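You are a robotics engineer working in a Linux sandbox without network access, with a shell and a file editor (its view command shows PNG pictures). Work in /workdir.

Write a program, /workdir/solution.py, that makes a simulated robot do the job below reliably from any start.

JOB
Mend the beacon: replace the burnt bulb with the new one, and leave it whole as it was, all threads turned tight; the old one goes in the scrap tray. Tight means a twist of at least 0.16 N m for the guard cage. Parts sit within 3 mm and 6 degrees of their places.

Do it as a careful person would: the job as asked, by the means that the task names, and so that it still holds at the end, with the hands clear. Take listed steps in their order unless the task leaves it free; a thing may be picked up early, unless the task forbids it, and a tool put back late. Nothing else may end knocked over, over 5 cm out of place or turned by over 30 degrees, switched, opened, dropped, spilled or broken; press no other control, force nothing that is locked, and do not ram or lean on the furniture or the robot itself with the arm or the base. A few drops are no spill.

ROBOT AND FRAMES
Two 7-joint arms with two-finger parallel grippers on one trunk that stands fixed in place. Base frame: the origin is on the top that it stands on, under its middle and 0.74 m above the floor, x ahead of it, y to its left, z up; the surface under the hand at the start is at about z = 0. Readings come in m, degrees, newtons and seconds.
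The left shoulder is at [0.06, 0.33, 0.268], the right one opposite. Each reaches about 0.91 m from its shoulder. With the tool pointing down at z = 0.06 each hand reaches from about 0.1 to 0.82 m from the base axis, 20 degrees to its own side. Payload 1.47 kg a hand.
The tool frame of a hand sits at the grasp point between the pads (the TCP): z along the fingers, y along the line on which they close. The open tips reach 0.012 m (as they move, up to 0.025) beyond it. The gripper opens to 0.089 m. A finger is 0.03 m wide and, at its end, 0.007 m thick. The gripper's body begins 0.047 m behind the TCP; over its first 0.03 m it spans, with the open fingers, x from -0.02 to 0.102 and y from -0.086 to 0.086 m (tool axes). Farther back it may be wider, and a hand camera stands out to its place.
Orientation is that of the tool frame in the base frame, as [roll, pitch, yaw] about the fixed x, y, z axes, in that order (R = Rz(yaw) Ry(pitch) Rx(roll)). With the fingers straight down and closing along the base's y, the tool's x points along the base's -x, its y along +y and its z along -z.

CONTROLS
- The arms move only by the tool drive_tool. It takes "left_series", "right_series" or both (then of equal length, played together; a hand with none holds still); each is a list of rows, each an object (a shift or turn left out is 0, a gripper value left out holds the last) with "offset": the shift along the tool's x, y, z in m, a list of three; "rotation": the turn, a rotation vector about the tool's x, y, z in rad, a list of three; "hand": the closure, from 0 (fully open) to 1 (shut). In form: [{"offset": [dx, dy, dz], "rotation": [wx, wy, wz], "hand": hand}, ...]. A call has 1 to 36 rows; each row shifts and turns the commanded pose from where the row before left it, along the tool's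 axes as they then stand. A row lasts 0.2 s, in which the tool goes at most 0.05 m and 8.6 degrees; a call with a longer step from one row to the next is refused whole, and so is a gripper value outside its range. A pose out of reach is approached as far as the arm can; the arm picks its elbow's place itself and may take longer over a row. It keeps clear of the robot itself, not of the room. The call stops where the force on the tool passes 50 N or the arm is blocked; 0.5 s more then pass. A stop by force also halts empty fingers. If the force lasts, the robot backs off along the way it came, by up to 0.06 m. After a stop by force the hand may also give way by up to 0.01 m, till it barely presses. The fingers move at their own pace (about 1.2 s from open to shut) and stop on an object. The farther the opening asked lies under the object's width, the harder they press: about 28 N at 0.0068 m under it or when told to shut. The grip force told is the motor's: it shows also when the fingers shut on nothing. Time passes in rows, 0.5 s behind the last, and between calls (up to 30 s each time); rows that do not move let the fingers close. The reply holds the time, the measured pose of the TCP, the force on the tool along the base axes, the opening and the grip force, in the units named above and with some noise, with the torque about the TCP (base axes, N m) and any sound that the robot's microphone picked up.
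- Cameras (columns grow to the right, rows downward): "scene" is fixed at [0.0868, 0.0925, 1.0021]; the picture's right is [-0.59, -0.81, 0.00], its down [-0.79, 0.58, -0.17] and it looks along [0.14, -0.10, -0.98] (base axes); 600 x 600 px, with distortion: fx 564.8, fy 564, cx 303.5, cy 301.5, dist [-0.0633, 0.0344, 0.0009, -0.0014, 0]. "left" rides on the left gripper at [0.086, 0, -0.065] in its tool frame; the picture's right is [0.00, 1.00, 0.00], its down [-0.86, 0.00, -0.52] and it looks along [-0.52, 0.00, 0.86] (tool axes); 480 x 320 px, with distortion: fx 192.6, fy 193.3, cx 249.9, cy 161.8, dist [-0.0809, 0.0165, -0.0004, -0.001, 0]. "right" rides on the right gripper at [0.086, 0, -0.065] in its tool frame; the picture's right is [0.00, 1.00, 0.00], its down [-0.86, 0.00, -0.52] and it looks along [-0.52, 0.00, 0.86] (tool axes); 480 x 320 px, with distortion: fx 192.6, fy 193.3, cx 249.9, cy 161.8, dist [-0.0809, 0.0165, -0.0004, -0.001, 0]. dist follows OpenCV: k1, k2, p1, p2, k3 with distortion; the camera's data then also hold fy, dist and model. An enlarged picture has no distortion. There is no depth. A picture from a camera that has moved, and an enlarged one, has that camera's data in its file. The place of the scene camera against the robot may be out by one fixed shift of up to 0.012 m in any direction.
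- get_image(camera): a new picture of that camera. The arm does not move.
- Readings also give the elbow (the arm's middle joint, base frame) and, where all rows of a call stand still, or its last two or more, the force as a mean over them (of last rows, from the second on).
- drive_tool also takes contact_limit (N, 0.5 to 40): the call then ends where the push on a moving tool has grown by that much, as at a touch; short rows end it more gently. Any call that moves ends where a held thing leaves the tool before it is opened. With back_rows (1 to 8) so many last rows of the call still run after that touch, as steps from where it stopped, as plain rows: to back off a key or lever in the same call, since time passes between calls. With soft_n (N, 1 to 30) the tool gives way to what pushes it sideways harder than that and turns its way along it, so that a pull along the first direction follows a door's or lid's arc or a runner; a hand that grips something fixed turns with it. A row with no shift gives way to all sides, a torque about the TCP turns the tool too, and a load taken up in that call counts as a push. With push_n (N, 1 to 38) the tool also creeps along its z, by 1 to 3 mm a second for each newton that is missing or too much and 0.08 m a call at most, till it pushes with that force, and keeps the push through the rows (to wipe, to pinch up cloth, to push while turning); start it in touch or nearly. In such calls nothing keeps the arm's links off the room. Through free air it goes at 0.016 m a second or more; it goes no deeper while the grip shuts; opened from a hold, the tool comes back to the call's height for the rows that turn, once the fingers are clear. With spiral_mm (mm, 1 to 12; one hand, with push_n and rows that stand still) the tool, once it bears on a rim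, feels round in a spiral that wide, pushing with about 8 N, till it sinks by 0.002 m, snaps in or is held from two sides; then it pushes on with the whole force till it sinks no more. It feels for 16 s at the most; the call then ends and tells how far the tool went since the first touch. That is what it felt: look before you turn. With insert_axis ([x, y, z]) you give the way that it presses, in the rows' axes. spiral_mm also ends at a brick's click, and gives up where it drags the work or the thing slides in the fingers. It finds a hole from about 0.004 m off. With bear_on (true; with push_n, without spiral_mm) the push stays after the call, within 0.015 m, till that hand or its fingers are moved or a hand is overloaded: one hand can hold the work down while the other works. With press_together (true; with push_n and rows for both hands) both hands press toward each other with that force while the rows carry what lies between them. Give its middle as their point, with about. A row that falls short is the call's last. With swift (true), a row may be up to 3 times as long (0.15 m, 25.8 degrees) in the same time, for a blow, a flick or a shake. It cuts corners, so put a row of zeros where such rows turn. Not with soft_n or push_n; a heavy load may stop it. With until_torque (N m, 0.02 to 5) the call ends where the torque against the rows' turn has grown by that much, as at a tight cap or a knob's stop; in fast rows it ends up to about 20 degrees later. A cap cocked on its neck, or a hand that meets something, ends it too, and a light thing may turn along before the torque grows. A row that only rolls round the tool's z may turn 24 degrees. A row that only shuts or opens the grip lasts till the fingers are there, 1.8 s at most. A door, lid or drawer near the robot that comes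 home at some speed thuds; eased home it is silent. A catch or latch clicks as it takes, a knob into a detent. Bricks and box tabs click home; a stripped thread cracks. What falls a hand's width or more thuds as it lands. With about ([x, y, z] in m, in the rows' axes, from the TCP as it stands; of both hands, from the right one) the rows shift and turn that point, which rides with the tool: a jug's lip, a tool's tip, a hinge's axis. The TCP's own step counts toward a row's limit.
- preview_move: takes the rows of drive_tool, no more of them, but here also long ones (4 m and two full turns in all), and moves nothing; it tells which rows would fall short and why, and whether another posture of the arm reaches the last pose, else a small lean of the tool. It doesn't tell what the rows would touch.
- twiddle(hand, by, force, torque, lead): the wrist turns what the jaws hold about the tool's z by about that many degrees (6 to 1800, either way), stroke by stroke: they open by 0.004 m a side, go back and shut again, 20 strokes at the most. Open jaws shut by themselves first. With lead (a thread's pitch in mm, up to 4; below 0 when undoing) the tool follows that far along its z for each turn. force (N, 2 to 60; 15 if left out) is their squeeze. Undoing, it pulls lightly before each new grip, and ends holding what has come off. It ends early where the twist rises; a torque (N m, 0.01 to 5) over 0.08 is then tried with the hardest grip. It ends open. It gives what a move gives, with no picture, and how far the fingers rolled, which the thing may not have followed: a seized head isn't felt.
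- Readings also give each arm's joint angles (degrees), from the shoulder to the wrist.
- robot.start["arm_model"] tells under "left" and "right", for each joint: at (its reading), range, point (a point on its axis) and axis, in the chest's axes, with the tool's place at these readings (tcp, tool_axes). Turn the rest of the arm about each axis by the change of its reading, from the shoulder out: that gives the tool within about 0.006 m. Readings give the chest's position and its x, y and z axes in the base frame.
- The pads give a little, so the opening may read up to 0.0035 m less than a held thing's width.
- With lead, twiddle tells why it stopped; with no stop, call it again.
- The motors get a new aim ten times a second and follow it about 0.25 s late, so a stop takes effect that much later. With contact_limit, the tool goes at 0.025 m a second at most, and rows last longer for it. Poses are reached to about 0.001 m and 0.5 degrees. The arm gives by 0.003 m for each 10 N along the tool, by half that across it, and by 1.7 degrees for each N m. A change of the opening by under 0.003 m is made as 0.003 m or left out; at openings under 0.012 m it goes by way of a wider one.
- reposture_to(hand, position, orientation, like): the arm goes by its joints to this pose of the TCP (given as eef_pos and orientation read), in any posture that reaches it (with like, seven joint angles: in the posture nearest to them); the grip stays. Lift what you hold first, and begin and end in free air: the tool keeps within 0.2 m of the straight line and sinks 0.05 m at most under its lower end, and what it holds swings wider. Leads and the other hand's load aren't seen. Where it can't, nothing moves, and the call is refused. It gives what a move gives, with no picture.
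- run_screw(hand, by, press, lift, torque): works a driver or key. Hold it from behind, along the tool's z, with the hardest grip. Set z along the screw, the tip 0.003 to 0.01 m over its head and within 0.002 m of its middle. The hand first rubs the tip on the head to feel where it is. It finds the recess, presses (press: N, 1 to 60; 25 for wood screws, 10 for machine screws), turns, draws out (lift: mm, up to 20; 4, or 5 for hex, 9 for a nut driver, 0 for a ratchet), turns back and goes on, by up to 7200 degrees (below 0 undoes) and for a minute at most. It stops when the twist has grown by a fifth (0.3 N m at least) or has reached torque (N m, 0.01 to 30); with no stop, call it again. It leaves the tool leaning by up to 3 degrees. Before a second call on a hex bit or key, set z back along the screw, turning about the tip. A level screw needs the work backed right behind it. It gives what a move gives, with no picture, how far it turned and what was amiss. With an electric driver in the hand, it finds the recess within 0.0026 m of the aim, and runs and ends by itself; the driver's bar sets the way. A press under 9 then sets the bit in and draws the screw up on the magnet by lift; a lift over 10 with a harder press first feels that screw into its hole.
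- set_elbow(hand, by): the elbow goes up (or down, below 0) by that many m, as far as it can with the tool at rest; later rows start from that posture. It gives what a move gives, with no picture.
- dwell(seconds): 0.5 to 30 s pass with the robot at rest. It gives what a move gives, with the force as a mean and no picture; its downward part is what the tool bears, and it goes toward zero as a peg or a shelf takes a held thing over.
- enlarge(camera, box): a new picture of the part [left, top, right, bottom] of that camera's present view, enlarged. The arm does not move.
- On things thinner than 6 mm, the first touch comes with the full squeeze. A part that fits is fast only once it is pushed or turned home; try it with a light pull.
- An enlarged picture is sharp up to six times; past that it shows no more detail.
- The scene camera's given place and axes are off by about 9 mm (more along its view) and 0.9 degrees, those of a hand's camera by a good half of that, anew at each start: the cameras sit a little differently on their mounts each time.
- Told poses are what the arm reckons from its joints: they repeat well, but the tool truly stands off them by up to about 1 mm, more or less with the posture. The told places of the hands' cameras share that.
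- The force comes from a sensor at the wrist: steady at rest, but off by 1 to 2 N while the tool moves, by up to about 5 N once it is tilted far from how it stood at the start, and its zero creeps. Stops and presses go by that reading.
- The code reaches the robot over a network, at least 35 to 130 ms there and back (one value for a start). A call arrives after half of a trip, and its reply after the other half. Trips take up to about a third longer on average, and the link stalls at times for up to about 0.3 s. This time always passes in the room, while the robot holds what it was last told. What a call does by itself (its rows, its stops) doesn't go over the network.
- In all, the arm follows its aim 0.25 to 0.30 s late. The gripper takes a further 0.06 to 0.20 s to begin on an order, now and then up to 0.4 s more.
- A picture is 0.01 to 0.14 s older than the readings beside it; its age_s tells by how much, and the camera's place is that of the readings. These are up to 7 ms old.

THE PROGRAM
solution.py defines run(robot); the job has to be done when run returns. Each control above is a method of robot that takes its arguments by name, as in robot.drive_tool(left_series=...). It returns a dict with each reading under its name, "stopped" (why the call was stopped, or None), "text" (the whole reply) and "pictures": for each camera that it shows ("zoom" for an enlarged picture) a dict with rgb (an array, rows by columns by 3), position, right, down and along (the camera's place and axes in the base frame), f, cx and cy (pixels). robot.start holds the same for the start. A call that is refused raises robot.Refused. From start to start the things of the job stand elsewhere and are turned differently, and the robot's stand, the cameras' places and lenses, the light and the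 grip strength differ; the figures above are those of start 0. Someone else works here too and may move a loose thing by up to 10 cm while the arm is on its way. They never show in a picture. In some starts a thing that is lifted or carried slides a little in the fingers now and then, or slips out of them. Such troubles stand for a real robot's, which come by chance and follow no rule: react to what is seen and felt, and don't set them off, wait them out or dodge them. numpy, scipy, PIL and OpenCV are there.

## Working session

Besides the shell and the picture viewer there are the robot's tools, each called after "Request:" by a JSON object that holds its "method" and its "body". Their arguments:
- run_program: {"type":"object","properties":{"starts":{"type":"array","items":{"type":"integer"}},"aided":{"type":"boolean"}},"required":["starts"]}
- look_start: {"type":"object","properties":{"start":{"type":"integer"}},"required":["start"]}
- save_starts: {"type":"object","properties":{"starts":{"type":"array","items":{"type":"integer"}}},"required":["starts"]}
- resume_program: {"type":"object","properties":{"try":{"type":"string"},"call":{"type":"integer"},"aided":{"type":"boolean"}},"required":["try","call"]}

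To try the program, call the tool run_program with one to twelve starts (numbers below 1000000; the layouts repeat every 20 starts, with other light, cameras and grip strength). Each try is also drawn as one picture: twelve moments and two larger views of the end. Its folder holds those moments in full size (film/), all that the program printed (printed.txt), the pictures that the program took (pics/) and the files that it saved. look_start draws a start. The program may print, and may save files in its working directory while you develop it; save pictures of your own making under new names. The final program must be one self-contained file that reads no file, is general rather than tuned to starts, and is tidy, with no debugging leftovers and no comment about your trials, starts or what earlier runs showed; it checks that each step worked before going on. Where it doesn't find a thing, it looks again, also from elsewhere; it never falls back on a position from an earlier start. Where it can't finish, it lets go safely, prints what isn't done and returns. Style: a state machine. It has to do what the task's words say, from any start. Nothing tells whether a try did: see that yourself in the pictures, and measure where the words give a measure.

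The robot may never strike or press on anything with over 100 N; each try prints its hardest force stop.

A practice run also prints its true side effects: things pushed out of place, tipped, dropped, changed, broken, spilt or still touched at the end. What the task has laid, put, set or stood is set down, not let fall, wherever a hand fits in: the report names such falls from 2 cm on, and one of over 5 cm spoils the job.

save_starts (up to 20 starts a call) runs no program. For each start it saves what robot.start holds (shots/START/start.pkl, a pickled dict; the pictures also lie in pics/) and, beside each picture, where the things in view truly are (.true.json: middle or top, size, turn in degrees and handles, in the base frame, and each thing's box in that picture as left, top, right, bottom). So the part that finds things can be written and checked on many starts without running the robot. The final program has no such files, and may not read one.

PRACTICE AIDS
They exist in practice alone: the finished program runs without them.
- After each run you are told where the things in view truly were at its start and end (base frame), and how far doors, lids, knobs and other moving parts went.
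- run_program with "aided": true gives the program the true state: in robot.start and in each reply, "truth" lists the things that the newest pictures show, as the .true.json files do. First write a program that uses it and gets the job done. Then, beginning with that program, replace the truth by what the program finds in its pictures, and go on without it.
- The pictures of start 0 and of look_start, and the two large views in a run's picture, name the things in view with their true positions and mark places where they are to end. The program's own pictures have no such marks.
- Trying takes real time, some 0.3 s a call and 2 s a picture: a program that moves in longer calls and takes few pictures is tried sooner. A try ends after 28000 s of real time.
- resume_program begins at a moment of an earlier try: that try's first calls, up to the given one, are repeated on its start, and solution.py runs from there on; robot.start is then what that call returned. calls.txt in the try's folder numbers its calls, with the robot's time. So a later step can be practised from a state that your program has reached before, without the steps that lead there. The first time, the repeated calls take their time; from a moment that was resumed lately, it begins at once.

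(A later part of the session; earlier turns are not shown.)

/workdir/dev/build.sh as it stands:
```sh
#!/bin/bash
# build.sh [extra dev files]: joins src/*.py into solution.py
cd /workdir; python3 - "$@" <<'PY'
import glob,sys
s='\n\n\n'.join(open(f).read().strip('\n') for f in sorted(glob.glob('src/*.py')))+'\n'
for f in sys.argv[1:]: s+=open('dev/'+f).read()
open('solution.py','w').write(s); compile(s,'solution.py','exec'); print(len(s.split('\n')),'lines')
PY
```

Request:
{"method": "run_program", "body": {"starts": [200,201,202,203,204,205,206,207,208,209,210,211], "aided": false}}

```text
start 200: the program ran to its end; ended at 590 s after 326 calls; force stops 0; side effects: none; picture: runs/044_start200/film.png
truly, at the start (base frame, m): bulb middle [0.176, 0.198, 0.029], turned 89.0 degrees; beacon dome middle [0.29, 0.05, 0.095], turned -90.0 degrees; guard cage middle [0.29, 0.05, 0.106], turned -90.0 degrees; scrap tray top [0.3, -0.18, 0.004], turned -90.0 degrees; scrap tray middle [0.3, -0.18, 0.015], turned -90.0 degrees; leaflet middle [0.611, 0.071, 0.133], turned -78.0 degrees
truly, at the end (base frame, m): bulb middle [0.29, 0.05, 0.087], turned 90.0 degrees; beacon dome middle [0.29, 0.051, 0.095], turned -92.0 degrees; guard cage middle [0.29, 0.05, 0.106], turned -25.0 degrees; burnt bulb middle [0.3, -0.181, 0.033], turned -90.0 degrees; scrap tray top [0.3, -0.18, 0.004], turned -90.0 degrees; box of beacon domes middle [0.68, 0.65, 0.05], turned -87.0 degrees; box of spare seals middle [0.695, -0.585, 0.03], turned -86.0 degrees
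The beacon is mended; the cage was turned to 0.29 N m.

start 201: the program ran to its end; ended at 558 s after 288 calls; force stops 0; side effects: none; picture: runs/044_start201/film.png
truly, at the start (base frame, m): bulb middle [0.281, 0.296, 0.029], turned -77.0 degrees; beacon dome middle [0.29, 0.05, 0.095], turned -90.0 degrees; guard cage middle [0.29, 0.05, 0.106], turned -90.0 degrees; scrap tray top [0.3, -0.18, 0.004], turned -90.0 degrees; leaflet middle [0.56, -0.029, 0.133], turned -79.0 degrees; scrap tray middle [0.3, -0.18, 0.015], turned -90.0 degrees
truly, at the end (base frame, m): bulb middle [0.29, 0.05, 0.087], turned -89.0 degrees; beacon dome middle [0.29, 0.051, 0.095], turned -90.0 degrees; guard cage middle [0.29, 0.05, 0.106], turned -26.0 degrees; burnt bulb middle [0.3, -0.181, 0.033], turned -90.0 degrees; scrap tray top [0.3, -0.18, 0.004], turned -90.0 degrees; box of beacon domes middle [0.68, 0.65, 0.05], turned -87.0 degrees; box of spare seals middle [0.695, -0.585, 0.03], turned -86.0 degrees
The beacon is mended; the cage was turned to 0.29 N m.

start 202: the program ran to its end; ended at 522 s after 275 calls; force stops 0; side effects: none; picture: runs/044_start202/film.png
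truly, at the start (base frame, m): bulb middle [0.175, 0.163, 0.029], turned 152.0 degrees; beacon dome middle [0.29, 0.1, 0.095], turned -90.0 degrees; guard cage middle [0.29, 0.1, 0.106], turned -90.0 degrees; scrap tray top [0.3, -0.13, 0.004], turned -90.0 degrees; leaflet middle [0.521, 0.143, 0.133], turned -100.0 degrees; scrap tray middle [0.3, -0.13, 0.015], turned -90.0 degrees
truly, at the end (base frame, m): beacon dome middle [0.29, 0.1, 0.095], turned -89.0 degrees; guard cage middle [0.29, 0.1, 0.106], turned -22.0 degrees; burnt bulb middle [0.3, -0.131, 0.033], turned -90.0 degrees; scrap tray top [0.3, -0.13, 0.004], turned -90.0 degrees; box of beacon domes middle [0.68, 0.7, 0.05], turned -87.0 degrees; box of spare seals middle [0.695, -0.535, 0.03], turned -86.0 degrees
The beacon is mended; the cage was turned to 0.29 N m.

start 203: the program ran to its end; ended at 527 s after 281 calls; force stops 0; side effects: none; picture: runs/044_start203/film.png
truly, at the start (base frame, m): bulb middle [0.405, -0.032, 0.029], turned 116.0 degrees; beacon dome middle [0.29, -0.05, 0.095], turned -90.0 degrees; guard cage middle [0.29, -0.05, 0.106], turned -90.0 degrees; scrap tray top [0.3, -0.28, 0.004], turned -90.0 degrees; scrap tray middle [0.3, -0.28, 0.015], turned -90.0 degrees; leaflet middle [0.623, -0.122, 0.133], turned -85.0 degrees
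truly, at the end (base frame, m): bulb middle [0.29, -0.05, 0.087], turned 91.0 degrees; beacon dome middle [0.289, -0.05, 0.095], turned -88.0 degrees; guard cage middle [0.29, -0.05, 0.106], turned -25.0 degrees; burnt bulb middle [0.3, -0.281, 0.033], turned -90.0 degrees; scrap tray top [0.3, -0.28, 0.004], turned -90.0 degrees; box of beacon domes middle [0.68, 0.55, 0.05], turned -87.0 degrees; box of spare seals middle [0.695, -0.685, 0.03], turned -86.0 degrees
The beacon is mended; the cage was turned to 0.29 N m.

start 204: the program ran to its end; ended at 492 s after 263 calls; force stops 0; side effects: none; picture: runs/044_start204/film.png
truly, at the start (base frame, m): bulb middle [0.241, 0.221, 0.029], turned -78.0 degrees; beacon dome middle [0.34, 0.15, 0.095], turned -90.0 degrees; guard cage middle [0.34, 0.15, 0.106], turned -90.0 degrees; scrap tray top [0.35, -0.08, 0.004], turned -90.0 degrees; leaflet middle [0.599, 0.175, 0.133], turned -77.0 degrees; scrap tray middle [0.35, -0.08, 0.015], turned -90.0 degrees
truly, at the end (base frame, m): bulb middle [0.34, 0.15, 0.087], turned -89.0 degrees; beacon dome middle [0.34, 0.15, 0.095], turned -90.0 degrees; guard cage middle [0.34, 0.15, 0.106], turned -15.0 degrees; burnt bulb middle [0.349, -0.08, 0.033], turned -90.0 degrees; scrap tray top [0.35, -0.08, 0.004], turned -90.0 degrees
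The beacon is mended; the cage was turned to 0.29 N m.

start 205: the program ran to its end; ended at 517 s after 265 calls; force stops 0; side effects: none; picture: runs/044_start205/film.png
truly, at the start (base frame, m): bulb middle [0.46, 0.185, 0.029], turned -139.0 degrees; beacon dome middle [0.34, 0.15, 0.095], turned -90.0 degrees; guard cage middle [0.34, 0.15, 0.106], turned -90.0 degrees; scrap tray top [0.35, -0.08, 0.004], turned -90.0 degrees; scrap tray middle [0.35, -0.08, 0.015], turned -90.0 degrees
truly, at the end (base frame, m): bulb middle [0.34, 0.15, 0.087], turned -150.0 degrees; beacon dome middle [0.34, 0.149, 0.095], turned -85.0 degrees; guard cage middle [0.34, 0.15, 0.106], turned -25.0 degrees; burnt bulb middle [0.351, -0.081, 0.033], turned -90.0 degrees; scrap tray top [0.35, -0.08, 0.004], turned -90.0 degrees
The beacon is mended; the cage was turned to 0.29 N m.

start 206: the program ran to its end; ended at 701 s after 407 calls; force stops 0; side effects: none; picture: runs/044_start206/film.png
truly, at the start (base frame, m): bulb middle [0.258, 0.187, 0.029], turned 70.0 degrees; beacon dome middle [0.29, 0.0, 0.095], turned -90.0 degrees; guard cage middle [0.29, 0.0, 0.106], turned -90.0 degrees; scrap tray top [0.3, -0.23, 0.004], turned -90.0 degrees; leaflet middle [0.588, -0.1, 0.133], turned -75.0 degrees; scrap tray middle [0.3, -0.23, 0.015], turned -90.0 degrees
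truly, at the end (base frame, m): bulb middle [0.29, 0.0, 0.087], turned 29.0 degrees; beacon dome middle [0.289, 0.0, 0.095], turned -89.0 degrees; guard cage middle [0.29, 0.0, 0.106], turned -147.0 degrees; burnt bulb middle [0.3, -0.231, 0.033], turned -90.0 degrees; scrap tray top [0.3, -0.23, 0.004], turned -90.0 degrees; box of beacon domes middle [0.68, 0.6, 0.05], turned -87.0 degrees; box of spare seals middle [0.695, -0.635, 0.03], turned -86.0 degrees
The beacon is mended; the cage was turned to 0.29 N m.

start 207: the program ran to its end; ended at 537 s after 284 calls; force stops 0; side effects: none; picture: runs/044_start207/film.png
truly, at the start (base frame, m): bulb middle [0.18, 0.124, 0.029], turned -97.0 degrees; beacon dome middle [0.29, 0.0, 0.095], turned -90.0 degrees; guard cage middle [0.29, 0.0, 0.106], turned -90.0 degrees; scrap tray top [0.3, -0.23, 0.004], turned -90.0 degrees; leaflet middle [0.581, 0.05, 0.133], turned -102.0 degrees; scrap tray middle [0.3, -0.23, 0.015], turned -90.0 degrees
truly, at the end (base frame, m): bulb middle [0.29, 0.001, 0.087], turned -90.0 degrees; beacon dome middle [0.291, 0.0, 0.095], turned -90.0 degrees; guard cage middle [0.29, 0.0, 0.106], turned -45.0 degrees; burnt bulb middle [0.299, -0.23, 0.033], turned -90.0 degrees; scrap tray top [0.3, -0.23, 0.004], turned -90.0 degrees; box of beacon domes middle [0.68, 0.6, 0.05], turned -87.0 degrees; box of spare seals middle [0.695, -0.635, 0.03], turned -86.0 degrees
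The beacon is mended; the cage was turned to 0.29 N m.

start 208: the program ran to its end; ended at 553 s after 273 calls; force stops 0; side effects: none; picture: runs/044_start208/film.png
truly, at the start (base frame, m): bulb middle [0.292, 0.124, 0.029], turned -24.0 degrees; beacon dome middle [0.29, -0.05, 0.095], turned -90.0 degrees; guard cage middle [0.29, -0.05, 0.106], turned -90.0 degrees; scrap tray top [0.3, -0.28, 0.004], turned -90.0 degrees; leaflet middle [0.551, -0.103, 0.133], turned -78.0 degrees; scrap tray middle [0.3, -0.28, 0.015], turned -90.0 degrees
truly, at the end (base frame, m): bulb middle [0.29, -0.05, 0.087], turned -30.0 degrees; beacon dome middle [0.291, -0.05, 0.095], turned -82.0 degrees; guard cage middle [0.29, -0.05, 0.106], turned -24.0 degrees; burnt bulb middle [0.299, -0.282, 0.033], turned -90.0 degrees; scrap tray top [0.3, -0.28, 0.004], turned -90.0 degrees; box of beacon domes middle [0.68, 0.55, 0.05], turned -87.0 degrees; box of spare seals middle [0.695, -0.685, 0.03], turned -86.0 degrees
The beacon is mended; the cage was turned to 0.29 N m.

start 209: the program ran to its end; ended at 515 s after 283 calls; force stops 0; side effects: none; picture: runs/044_start209/film.png
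truly, at the start (base frame, m): bulb middle [0.134, 0.002, 0.029], turned 58.0 degrees; beacon dome middle [0.29, -0.05, 0.095], turned -90.0 degrees; guard cage middle [0.29, -0.05, 0.106], turned -90.0 degrees; scrap tray top [0.3, -0.28, 0.004], turned -90.0 degrees; leaflet middle [0.539, -0.031, 0.133], turned -94.0 degrees; scrap tray middle [0.3, -0.28, 0.015], turned -90.0 degrees
truly, at the end (base frame, m): beacon dome middle [0.29, -0.05, 0.095], turned -90.0 degrees; guard cage middle [0.29, -0.05, 0.106], turned -25.0 degrees; burnt bulb middle [0.298, -0.28, 0.033], turned -90.0 degrees; scrap tray top [0.3, -0.28, 0.004], turned -90.0 degrees; box of beacon domes middle [0.68, 0.55, 0.05], turned -87.0 degrees; box of spare seals middle [0.695, -0.685, 0.03], turned -86.0 degrees
The beacon is mended; the cage was turned to 0.29 N m.

start 210: the program ran to its end; ended at 551 s after 282 calls; force stops 0; side effects: none; picture: runs/044_start210/film.png
truly, at the start (base frame, m): bulb middle [0.188, 0.041, 0.029], turned 149.0 degrees; beacon dome middle [0.34, 0.05, 0.095], turned -90.0 degrees; guard cage middle [0.34, 0.05, 0.106], turned -90.0 degrees; scrap tray top [0.35, -0.18, 0.004], turned -90.0 degrees; scrap tray middle [0.35, -0.18, 0.015], turned -90.0 degrees; leaflet middle [0.606, 0.032, 0.133], turned -108.0 degrees
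truly, at the end (base frame, m): bulb middle [0.34, 0.05, 0.087], turned 151.0 degrees; beacon dome middle [0.34, 0.049, 0.095], turned -86.0 degrees; guard cage middle [0.34, 0.05, 0.106], turned -25.0 degrees; burnt bulb middle [0.349, -0.181, 0.033], turned -90.0 degrees; scrap tray top [0.35, -0.18, 0.004], turned -90.0 degrees; box of beacon domes middle [0.73, 0.65, 0.05], turned -87.0 degrees
The beacon is mended; the cage was turned to 0.29 N m.

start 211: the program ran to its end; ended at 523 s after 286 calls; force stops 0; side effects: none; picture: runs/044_start211/film.png
truly, at the start (base frame, m): bulb middle [0.223, 0.144, 0.029], turned 124.0 degrees; beacon dome middle [0.34, 0.05, 0.095], turned -90.0 degrees; guard cage middle [0.34, 0.05, 0.106], turned -90.0 degrees; scrap tray top [0.35, -0.18, 0.004], turned -90.0 degrees; scrap tray middle [0.35, -0.18, 0.015], turned -90.0 degrees; leaflet middle [0.613, -0.042, 0.133], turned -106.0 degrees
truly, at the end (base frame, m): bulb middle [0.34, 0.049, 0.087], turned 150.0 degrees; beacon dome middle [0.34, 0.05, 0.095], turned -84.0 degrees; guard cage middle [0.34, 0.05, 0.106], turned -86.0 degrees; burnt bulb middle [0.35, -0.182, 0.033], turned -120.0 degrees; scrap tray top [0.35, -0.18, 0.004], turned -90.0 degrees; box of beacon domes middle [0.73, 0.65, 0.05], turned -87.0 degrees
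The beacon is mended; the cage was turned to 0.30 N m.
```

View /workdir/runs/044_start202/film.png

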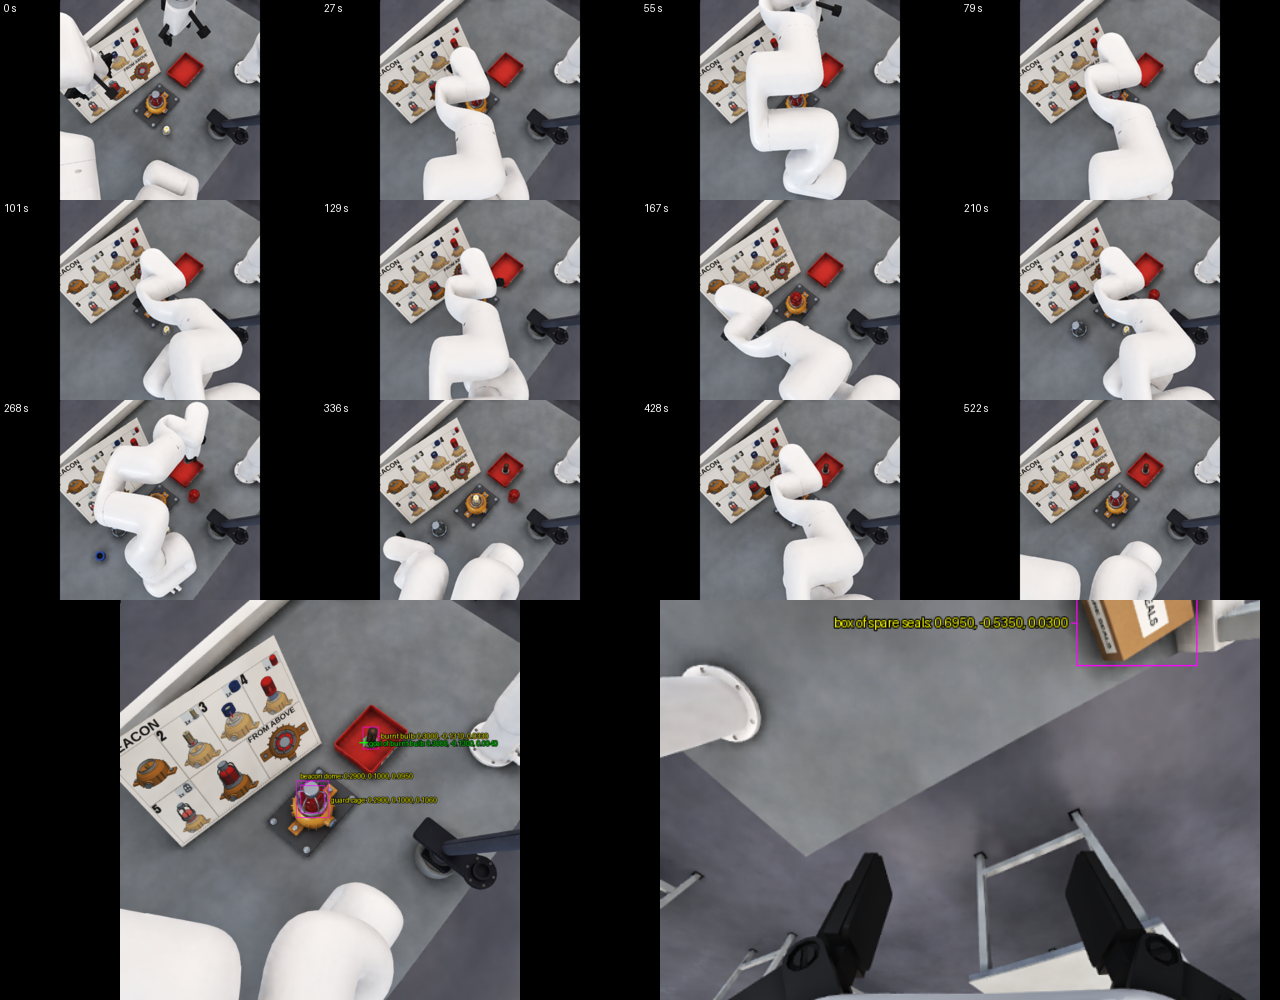

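View /workdir/runs/044_start209/film.png

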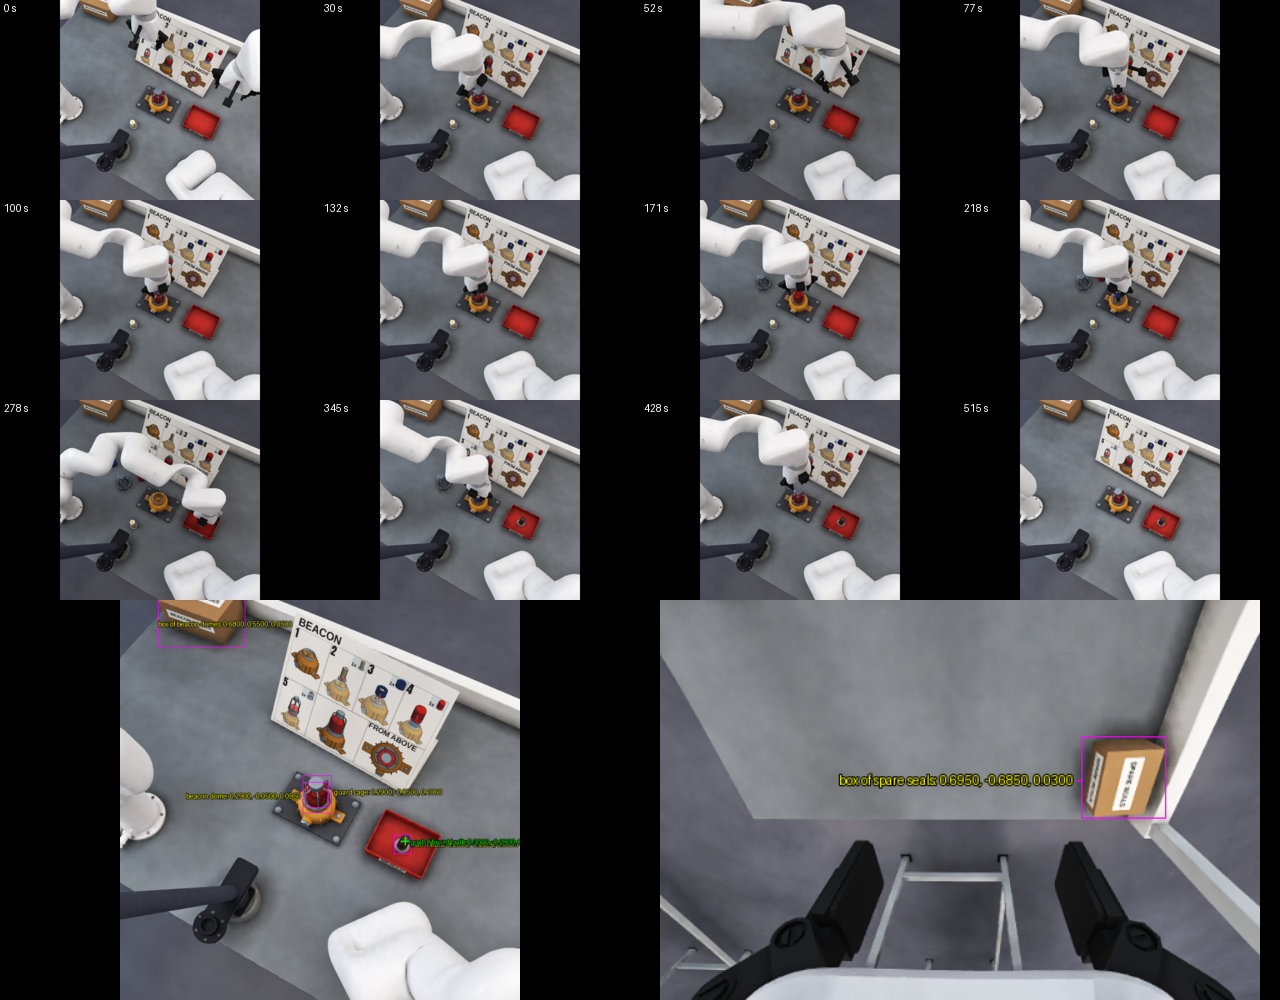

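View /workdir/runs/044_start206/film.png

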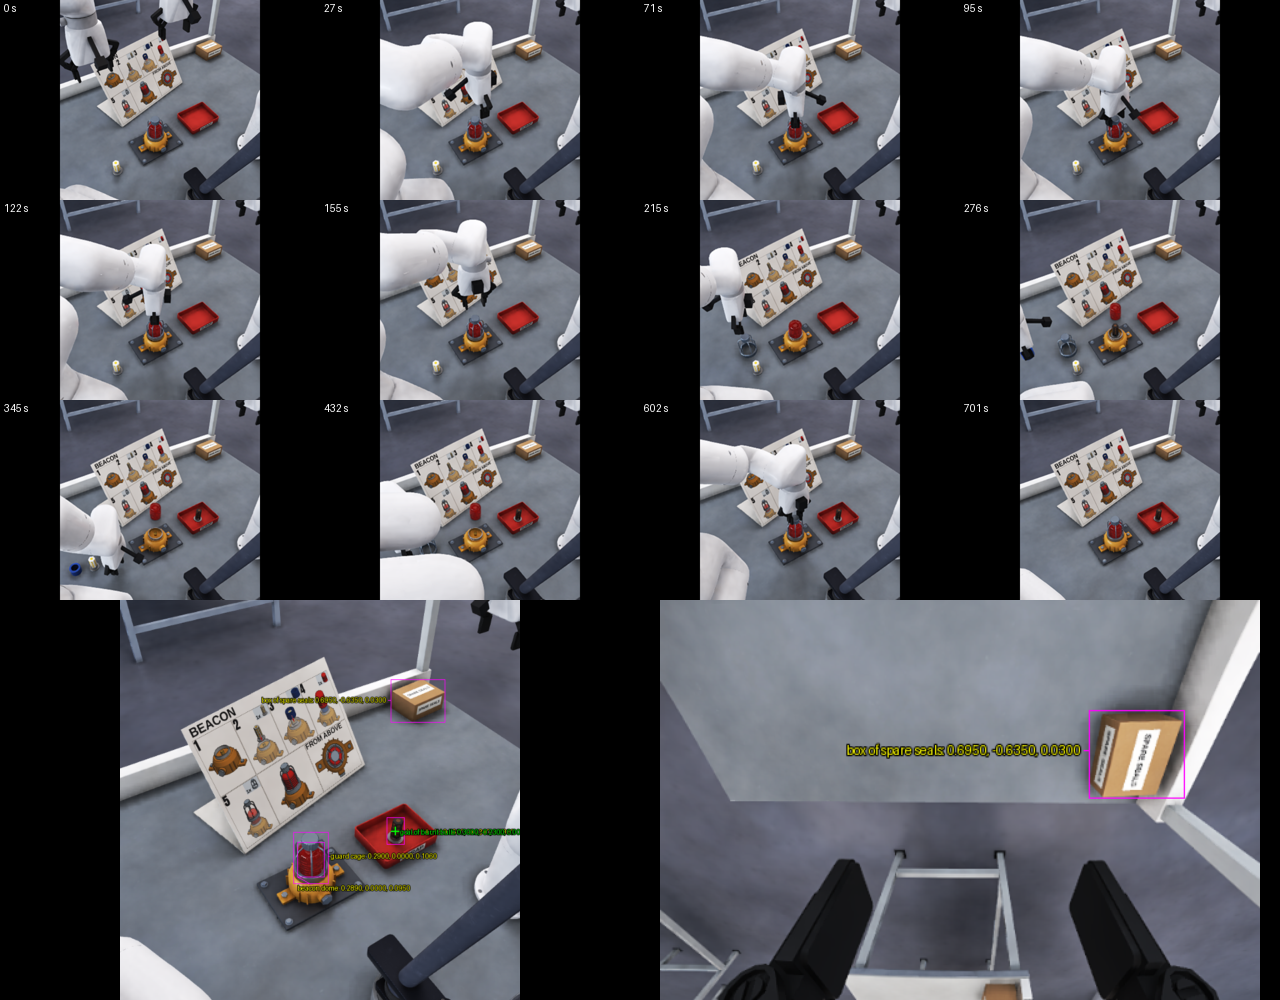

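```bash
cd /workdir; ls runs/044_start206 runs/044_start206/film; head -c 1500 runs/044_start206/calls.txt; echo; for s in 200 201 202 203 204 205 206 207 208 209 210 211; do echo "== $s: $(grep -c -i 'thud' runs/044_start$s/calls.txt) thuds, $(grep -c -i 'left the tool' runs/044_start$s/calls.txt) left"; done
```

```text
runs/044_start206:
calls.txt
film
film.png
pics
printed.txt
solution.py

runs/044_start206/film:
00_0s.png
01_27s.png
02_71s.png
03_95s.png
04_122s.png
05_155s.png
06_215s.png
07_276s.png
08_345s.png
09_432s.png
10_602s.png
11_701s.png
1 0.3 s preview_move
2 5.3 s drive_tool
3 5.4 s preview_move
4 8.2 s drive_tool
5 8.2 s enlarge
6 8.9 s preview_move
7 10.9 s drive_tool
8 11.0 s enlarge
9 11.7 s preview_move
10 14.7 s drive_tool
11 14.8 s enlarge
12 15.0 s preview_move
13 18.8 s drive_tool
14 18.9 s enlarge
15 19.2 s preview_move
16 23.2 s drive_tool
17 23.2 s enlarge
18 23.5 s preview_move
19 27.5 s drive_tool
20 27.5 s enlarge
21 29.6 s preview_move
22 37.0 s drive_tool
23 37.1 s enlarge
24 38.4 s preview_move
25 41.6 s drive_tool
26 41.6 s enlarge
27 42.9 s preview_move
28 46.2 s drive_tool
29 46.2 s enlarge
30 46.8 s preview_move
31 50.6 s drive_tool
32 50.6 s enlarge
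33 51.3 s preview_move
34 52.9 s drive_tool
35 53.0 s enlarge
36 53.6 s preview_move
37 57.4 s drive_tool
38 57.5 s enlarge
39 59.2 s enlarge
40 59.6 s enlarge
41 60.1 s enlarge
42 61.9 s drive_tool
43 62.0 s preview_move
44 64.6 s drive_tool
45 64.6 s enlarge
46 65.8 s preview_move
47 67.0 s drive_tool
48 70.8 s drive_tool
49 72.0 s drive_tool
50 74.0 s drive_tool
51 78.4 s drive_tool
52 79.8 s drive_tool
53 82.8 s drive_tool
54 84.4 s drive_tool
55 88.8 s drive_tool
56 90.0 s drive_tool
57 93.0 s drive_tool
58 94.0 s dwell
59 95.1 s dwell
60 96.5 s drive_tool
61 100.9 s drive_tool
62 102.1 s drive_tool
63 105.1 s drive_tool
64 106.5 s drive_tool
65 110.9 s drive_tool
66 112.1 s drive_tool
67 115.1 s drive_tool
68 117.2 s drive_tool
69 121.6 s drive_tool
70 122.7 s dwell
71 124.7 s drive_tool
72 125.7 s dwell
73 127.9 s drive_tool
74 129.
== 200: 0 thuds, 0 left
== 201: 0 thuds, 0 left
== 202: 0 thuds, 0 left
== 203: 0 thuds, 0 left
== 204: 0 thuds, 0 left
== 205: 0 thuds, 0 left
== 206: 0 thuds, 0 left
== 207: 0 thuds, 0 left
== 208: 0 thuds, 0 left
== 209: 0 thuds, 0 left
== 210: 0 thuds, 0 left
== 211: 0 thuds, 0 left
```

```bash
cd /workdir && sed -n 74,110p runs/044_start206/calls.txt | tr '\n' ';'; echo; ls runs/044_start206/pics | grep png | tr '\n' ' '; cat dev/show.py; for s in 200 201 202 203 204 205 206 207 208 209 210 211; do echo "$s: $(grep -c enlarge runs/044_start$s/calls.txt) pictures"; done
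```

```text
74 129.3 s drive_tool;75 131.3 s drive_tool;76 131.4 s preview_move;77 139.1 s drive_tool;78 139.1 s enlarge;79 141.9 s enlarge;80 143.3 s enlarge;81 144.3 s preview_move;82 146.8 s drive_tool;83 146.8 s enlarge;84 147.1 s preview_move;85 151.3 s drive_tool;86 151.4 s enlarge;87 152.4 s preview_move;88 154.6 s drive_tool;89 154.7 s enlarge;90 156.9 s preview_move;91 158.1 s drive_tool;92 161.9 s drive_tool;93 164.2 s drive_tool;94 165.8 s drive_tool;95 170.2 s drive_tool;96 171.9 s drive_tool;97 173.1 s drive_tool;98 174.3 s drive_tool;99 177.3 s drive_tool;100 178.9 s drive_tool;101 183.3 s drive_tool;102 185.3 s drive_tool;103 189.1 s drive_tool;104 189.1 s enlarge;105 190.3 s preview_move;106 193.9 s drive_tool;107 193.9 s enlarge;108 195.7 s drive_tool;109 203.5 s drive_tool;110 204.5 s drive_tool;
000_left.png 000_right.png 000_scene.png 006_zoom.png 010_zoom.png 013_zoom.png 017_zoom.png 020_zoom.png 024_zoom.png 028_zoom.png 031_zoom.png 035_zoom.png 039_zoom.png 042_zoom.png 046_zoom.png 047_zoom.png 048_zoom.png 049_zoom.png 054_zoom.png 098_zoom.png 099_zoom.png 100_zoom.png 104_zoom.png 107_zoom.png 111_zoom.png 129_zoom.png 133_zoom.png 142_zoom.png 147_zoom.png 154_zoom.png 157_zoom.png 167_zoom.png 172_zoom.png 178_zoom.png 182_zoom.png 191_zoom.png 196_zoom.png 203_zoom.png 206_zoom.png 207_zoom.png 214_zoom.png 217_zoom.png 222_zoom.png 226_zoom.png 227_zoom.png 228_zoom.png 229_zoom.png 230_zoom.png 233_zoom.png 236_zoom.png 240_zoom.png 243_zoom.png 246_zoom.png 249_zoom.png 252_zoom.png 255_zoom.png 256_zoom.png 257_zoom.png 259_zoom.png 260_zoom.png 261_zoom.png 262_zoom.png 263_zoom.png 266_zoom.png 269_zoom.png 273_zoom.png 276_zoom.png 279_zoom.png 282_zoom.png 285_zoom.png 289_zoom.png 292_zoom.png 295_zoom.png 296_zoom.png 297_zoom.png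 298_zoom.png 299_zoom.png 300_zoom.png 301_zoom.png 302_zoom.png 305_zoom.png 308_zoom.png 312_zoom.png 316_zoom.png 319_zoom.png 322_zoom.png 329_zoom.png 333_zoom.png 337_zoom.png 340_zoom.png 344_zoom.png 350_zoom.png 354_zoom.png 357_zoom.png 362_zoom.png 366_zoom.png 369_zoom.png 377_zoom.png 381_zoom.png 385_zoom.png 388_zoom.png 391_zoom.png 399_zoom.png 402_zoom.png 446_zoom.png 449_zoom.png 450_zoom.png """show.py RUN i j k ... : views with the overlay of what the program believed"""
from vlib import *
def shots(r): return pickle.load(open(f'/workdir/runs/{r}/shots.pkl','rb'))
def view_of(s): return View(s['picture'],s['mount'],s['tool'],s['opening'],s['grey'])
def bench_of(s):
    b=Bench()
    for t in (b.beacon,b.tray,b.leaflet,*b.parts): t.pose=s['poses'].get(t.name)
    return b
def part_of(b,n): return next(p for p in b.parts if p.name==n)
if __name__=='__main__':
    ims=[]; r=None
    for a in sys.argv[1:]:
        if '_' in a: r=a; S=shots(r); continue
        s=S[int(a)]; b=bench_of(s); v=view_of(s)
        items=[(t.shape,t.pose) for t in b.things()]
        if s['part'] and s['part'] not in s['poses'] and s['hold'] is not None and s['state'] in('lift','aim_off','lower'): items.append((part_of(b,s['part']).shape,s['tool']@s['hold']))
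        im=draw(v,items if os.environ.get('OV','1')=='1' else [],others=items)
        cv2.putText(im,f"{r} #{a} {s['state']}",(5,20),0,0.7,(0,255,0),2); ims.append(im)
    sheet(ims,'/workdir/my/z.png',2 if len(ims)<7 else 3,800 if len(ims)<7 else 600)
200: 71 pictures
201: 62 pictures
202: 57 pictures
203: 59 pictures
204: 55 pictures
205: 55 pictures
206: 104 pictures
207: 57 pictures
208: 56 pictures
209: 59 pictures
210: 56 pictures
211: 57 pictures
```

```bash
cd /workdir && python3 - <<'E'
import cv2,numpy as np
ids=[98,99,104,107,111,129,203,206,214,222,226,240,255,273,295,305,312,319,329,337]
ims=[]
for i in ids:
    im=cv2.resize(cv2.imread(f'runs/044_start206/pics/{i:03d}_zoom.png'),(360,240)); cv2.putText(im,str(i),(5,20),0,0.7,(0,255,0),2); ims.append(im)
cv2.imwrite('my/z.png',np.vstack([np.hstack(ims[k:k+4]) for k in range(0,20,4)]))
E
```

```text
(no output)
```

View /workdir/my/z.png

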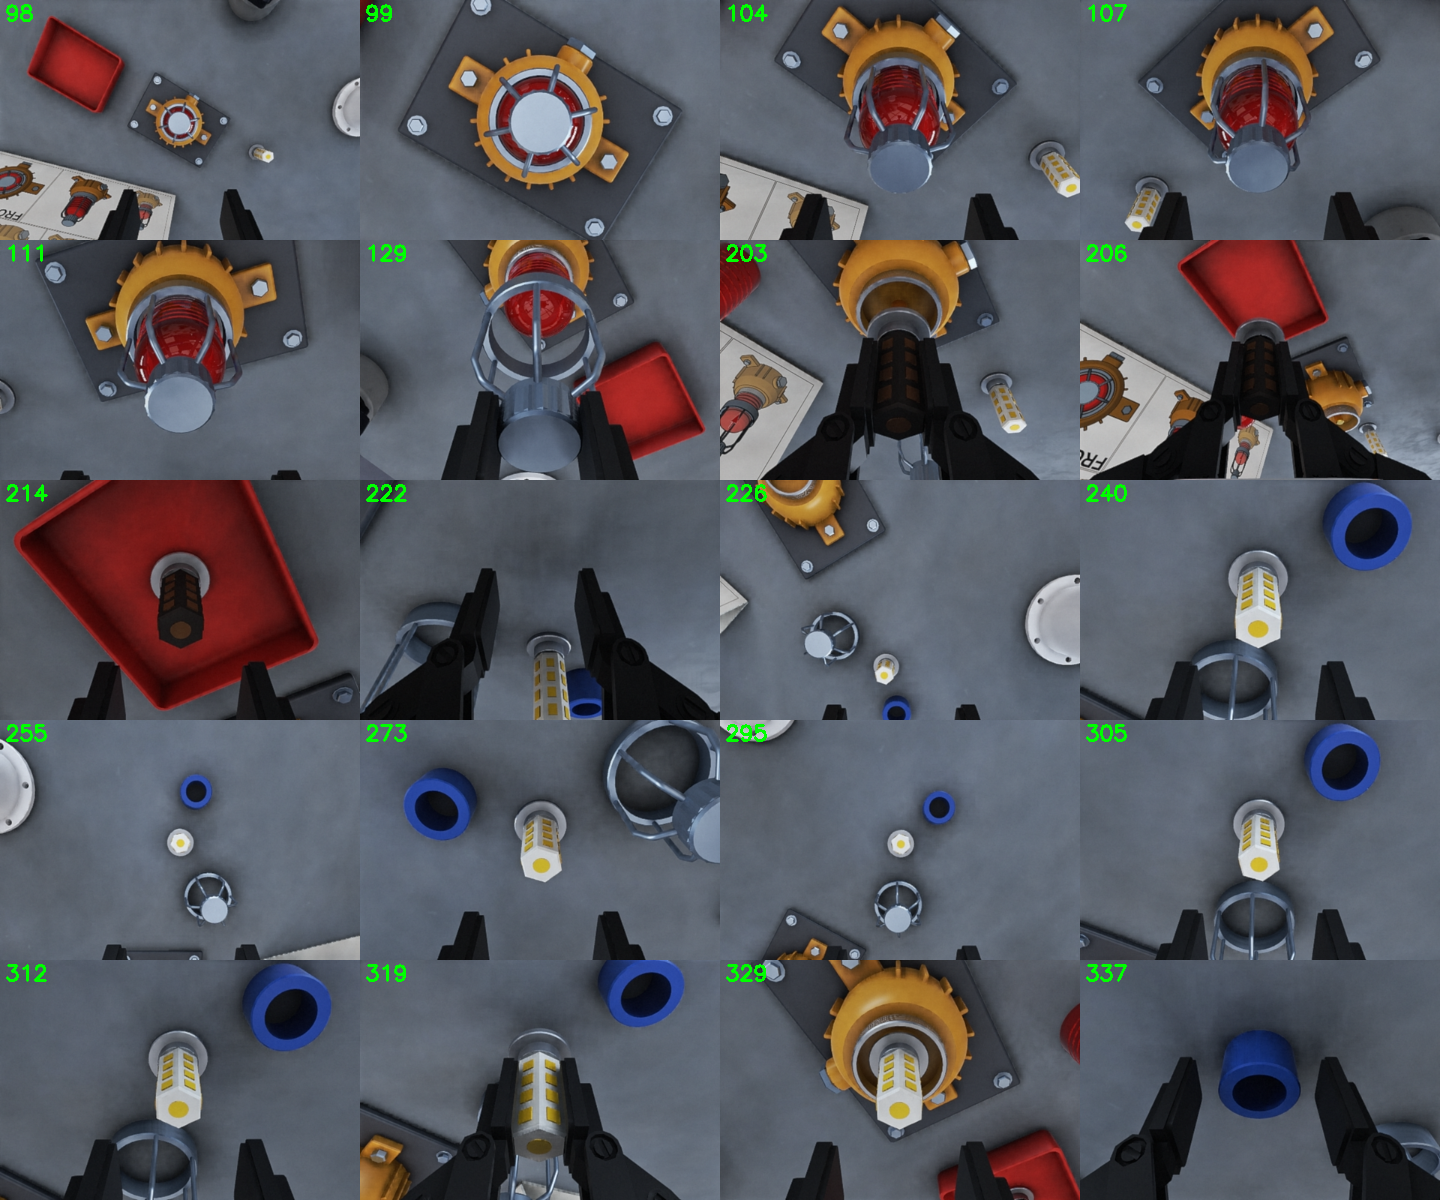

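```bash
cd /workdir && cp solution.py /tmp/solution_044.py && cp -r src /tmp/src_044 && dev/build.sh harness.py && cat dev/harness.py dev/brief.sh
```

```text
1832 lines


# ======================= dev harness (not part of the final program)
import pickle, time, traceback
_LOG = open('log.txt', 'w'); _SHOTS = []; _S = {'truth': {}, 'n': 0, 't': 0}
_NAMES = {'guard cage': 'guard cage', 'dome': 'beacon dome', 'holding collar': 'holding collar', 'burnt bulb': 'burnt bulb', 'new bulb': 'bulb', 'scrap tray': 'scrap tray', 'leaflet': 'leaflet'}
def _log(*a): print(f"[{_S['n']:3d} {_S['t']:6.1f}]", *a, file=_LOG, flush=True)
def _v(x): return '(' + ' '.join(f'{1000*a:.1f}' for a in x) + ')'
def _p(thing, pose):
    if pose is None: return 'None'
    m = thing.middle(pose) if isinstance(thing, Part) else pose[:3, 3]
    s = f'{_v(m)} tilt {tilt(pose):.1f} yaw {bearing(pose[:3,0]):.0f}'
    t = _S['truth'].get(_NAMES.get(thing.name))
    if t: s += f" ERR {_v((m - t['centre'])[:3 if isinstance(thing, Part) else 2])} true tilt {t.get('tilt')} yaw {t.get('yaw')}"
    return s
class _Robot:
    def __init__(s, r): s._r = r; s.start = r.start; s.Refused = r.Refused
    def __getattr__(s, name):
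        def call(**kw):
            r = getattr(s._r, name)(**kw); _S['n'] += 1; _S['t'] = r.get('t', _S['t'])
            if r.get('pictures') and name == 'enlarge':
                _S['truth'] = {t['name']: t for t in r.get('truth', []) if 'centre' in t}
            if name == 'preview_move':
                if 'every row is in reach' not in r['text']: _log('   preview:', r['text'][:160].replace('\n', ' '))
            elif name == 'dwell': _log('   dwell', _v(r['left_eef_pos']), _v(r['right_eef_pos']))
            elif name != 'enlarge':
                h = 'left' if 'left_series' in kw or kw.get('hand') == 'left' else 'right'
                extra = [l[:110] for l in r['text'].split('\n') if not l.startswith(('left_', 'right_', 'chest', 't:', 'truth', 'left joints', 'right joints')) and l and l[:30] not in str(r['stopped'])]
                opts = {k: v for k, v in kw.items() if 'series' not in k}
                if r['stopped'] or extra or opts or _VERBOSE or _S.get('state') in ('unscrew', 'tighten'):
                    _log(f"   {h[0]} {len(kw.get(h+'_series', []))} {opts} p={_v(r[h+'_eef_pos'])} F={r[h+'_wrist_force']} Tz={r[h+'_wrist_torque'][2]} w={r[h+'_gripper_width']} j7={r[h+'_joint angles'][6]} e={r[h+'_elbow'][2]:.2f} {str(r['stopped'] or '')[:50]} {extra or ''}")
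            return r
        return call
_VERBOSE = False
MAX_MOVES = 18
def _wrap(cls, name, show):
    f = getattr(cls, name)
    def g(self, *a, **k):
        t0 = time.process_time(); r = f(self, *a, **k)
        _log(f'  {name} #{len(_SHOTS)-1} {time.process_time()-t0:.1f}s', show(self, r, *a, **k)); return r
    setattr(cls, name, g)
_wrap(Bench, 'find_flat', lambda s, r, v, t, y: f'{t.name} {r[0]:.2f} {_p(t, r[1])}')
_wrap(Bench, 'confirm', lambda s, r, v, p: f'{p.name} {r[0]:.2f} {_p(p, r[1])}')
_wrap(Bench, 'between_jaws', lambda s, r, v, p: f'{p.name} {r[0]:.2f} {_p(p, r[1])}')
_wrap(Bench, 'pinpoint', lambda s, r, v, p, q: f'{p.name} {r[0]:.2f} {_p(p, r[1])}')
_wrap(Bench, 'in_hand', lambda s, r, v, p, h: f'{p.name} {r[0]:.2f} hold {_v(r[1][:3,3])} swing {180-tilt(r[1]):.1f} | {_p(p, v.tool @ r[1])}')
_wrap(Bench, 'candidates', lambda s, r, v, p, *a: f'{p.name} {a[2]} ' + ' | '.join(f'{q:.2f} {_p(p, P)}' for q, P in r))
_wrap(Bench, 'calibrate', lambda s, r, v: f'{len(v)} views {r[0]:.2f} mount {_v(r[1][:3,3])} {np.degrees(Rotation.from_matrix(r[1][:3,:3]).as_rotvec()).round(2)} beacon {_p(s.beacon, r[2])}')
_wrap(Bench, 'sight_beacon', lambda s, r, *a: _p(s.beacon, s.beacon.pose))
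_view_init = View.__init__
def _keep(self, picture, mount, tool, opening, grey=None):
    _view_init(self, picture, mount, tool, opening, grey)
    job = _S.get('job')
    _SHOTS.append(dict(picture=dict(picture), mount=mount, tool=tool, opening=opening, grey=self.grey, truth=_S['truth'], state=_S.get('state'),
                       poses={t.name: t.pose.copy() for t in job.bench.things()}, part=job.part and job.part.name, hold=None if job.hold is None else job.hold.copy()))
View.__init__ = _keep
def _trace(name):
    f = getattr(Job, name)
    def g(self, *a):
        _S['state'] = name
        if not a: _snap(self, name)
        _log(name.upper(), self.part.name if self.part else '', self.goal.name if self.goal else '', self.arm.side, 'elbow', _v(self.arm.read('elbow')), *a); return f(self, *a)
    setattr(Job, name, g)
for _n, _f in list(vars(Job).items()):
    if callable(_f) and _n not in ('__init__', 'run', 'next_move', 'see_hold', 'regrip', 'doubt', 'verify', 'guesses', 'locate_flat', 'decide', 'tray_stayed'): _trace(_n)
_SNAPS = []
def _snap(job, state):
    arms = {p.arm.side: dict(arm={k: copy.deepcopy(v) for k, v in vars(p.arm).items() if k not in ('robot', 'reply', 'lens')}, load=p.load, blocked=list(p.blocked)) for p in (job.pilot, job.idle)}
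    b = job.bench
    _SNAPS.append(dict(n=_S['n'], state=state, arms=arms, side=job.arm.side, poses={t.name: t.pose.copy() for t in b.things()}, part=job.part and job.part.name, goal=job.goal and job.goal.name,
                       doubted={p.name: copy.copy(v) for p, v in job.doubted.items()}, plain={k: copy.deepcopy(v) for k, v in vars(job).items() if k not in ('bench', 'pilot', 'idle', 'part', 'goal', 'doubted')}))
def _restore(robot, snap):
    start = dict(robot.start); start['pictures'] = {k: dict(v, rgb=np.zeros((320, 480, 3), np.uint8)) for k, v in snap['lenses'].items()}
    r = _Robot(robot); r.start = start; job = Job(r); b = job.bench
    if snap['side'] != job.arm.side: job.pilot, job.idle = job.idle, job.pilot
    for p in (job.pilot, job.idle):
        d = snap['arms'][p.arm.side]; vars(p.arm).update(d['arm']); p.load, p.blocked = d['load'], d['blocked']
    things = {t.name: t for t in (b.beacon, b.tray, b.leaflet, *b.parts)}
    for n, pose in snap['poses'].items(): things[n].pose = pose
    vars(job).update(snap['plain']); job.part = things.get(snap['part']); job.goal = snap['goal'] and Goal[snap['goal']]
    job.doubted = {things[n]: v for n, v in snap['doubted'].items()}; _S['n'] = snap['n']
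    return job
_RESUME = None
def _first(job, state): return state
def run(robot):
    job = _S['job'] = _restore(robot, _RESUME) if _RESUME else Job(_Robot(robot))
    try:
        if _RESUME:
            def once():
                del job.survey
                return _first(job, getattr(job, _RESUME['state']))
            job.survey = once
        job.run()
    except Exception: _log(traceback.format_exc()); raise
    finally:
        _log('END moves', job.moves, 'upsets', job.upsets, 'handovers', job.handovers, 'twist', job.twist, 'trouble', job.trouble, 'cpu', round(time.process_time()))
        pickle.dump(_SHOTS, open('shots.pkl', 'wb'))
        pickle.dump(dict(snaps=_SNAPS, lenses={p.arm.side: {k: v for k, v in p.arm.lens.items() if k != 'rgb'} for p in (job.pilot, job.idle)}), open('snaps.pkl', 'wb'))
#!/bin/bash
# brief.sh RUN : condensed log
grep -vE "dwell|^\[.*\]    [lr] [0-9]+ \{\}|DESCEND|AIM_OFF|RELEASE|CHECK|LIFT|CARRY|LOWER|contact_limit': (5|12|8|3)\} .*[0-9]  $" /workdir/runs/$1/log.txt | sed -E 's/ true tilt/ tt/; s/stopped in row ([0-9]+) \((left|right) hand\):/STOP\1/; s/the force on the to//; s/contact_limit/cl/' | cut -c1-${2:-150}
```

Request:
{"method": "run_program", "body": {"starts": [206,200], "aided": true}}

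```text
start 206: the program ran to its end; ended at 517 s after 271 calls; force stops 0; side effects: none; picture: runs/045_start206/film.png
truly, at the start (base frame, m): bulb middle [0.258, 0.187, 0.029], turned 70.0 degrees; beacon dome middle [0.29, 0.0, 0.095], turned -90.0 degrees; guard cage middle [0.29, 0.0, 0.106], turned -90.0 degrees; scrap tray top [0.3, -0.23, 0.004], turned -90.0 degrees; leaflet middle [0.588, -0.1, 0.133], turned -75.0 degrees; scrap tray middle [0.3, -0.23, 0.015], turned -90.0 degrees
truly, at the end (base frame, m): bulb middle [0.291, 0.0, 0.087], turned 89.0 degrees; beacon dome middle [0.29, -0.001, 0.095], turned -90.0 degrees; guard cage middle [0.29, 0.0, 0.106], turned -23.0 degrees; burnt bulb middle [0.301, -0.231, 0.033], turned -90.0 degrees; scrap tray top [0.3, -0.23, 0.004], turned -90.0 degrees; box of beacon domes middle [0.68, 0.6, 0.05], turned -87.0 degrees; box of spare seals middle [0.695, -0.635, 0.03], turned -86.0 degrees
The beacon is mended; the cage was turned to 0.29 N m.

start 200: the program ran to its end; ended at 581 s after 321 calls; force stops 0; side effects: none; picture: runs/045_start200/film.png
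truly, at the start (base frame, m): bulb middle [0.176, 0.198, 0.029], turned 89.0 degrees; beacon dome middle [0.29, 0.05, 0.095], turned -90.0 degrees; guard cage middle [0.29, 0.05, 0.106], turned -90.0 degrees; scrap tray top [0.3, -0.18, 0.004], turned -90.0 degrees; scrap tray middle [0.3, -0.18, 0.015], turned -90.0 degrees; leaflet middle [0.611, 0.071, 0.133], turned -78.0 degrees
truly, at the end (base frame, m): bulb middle [0.29, 0.05, 0.087], turned 90.0 degrees; beacon dome middle [0.291, 0.05, 0.095], turned -90.0 degrees; guard cage middle [0.29, 0.05, 0.106], turned -29.0 degrees; burnt bulb middle [0.299, -0.182, 0.033], turned -90.0 degrees; scrap tray top [0.3, -0.18, 0.004], turned -90.0 degrees; box of beacon domes middle [0.68, 0.65, 0.05], turned -87.0 degrees; box of spare seals middle [0.695, -0.585, 0.03], turned -86.0 degrees
The beacon is mended; the cage was turned to 0.30 N m.
```

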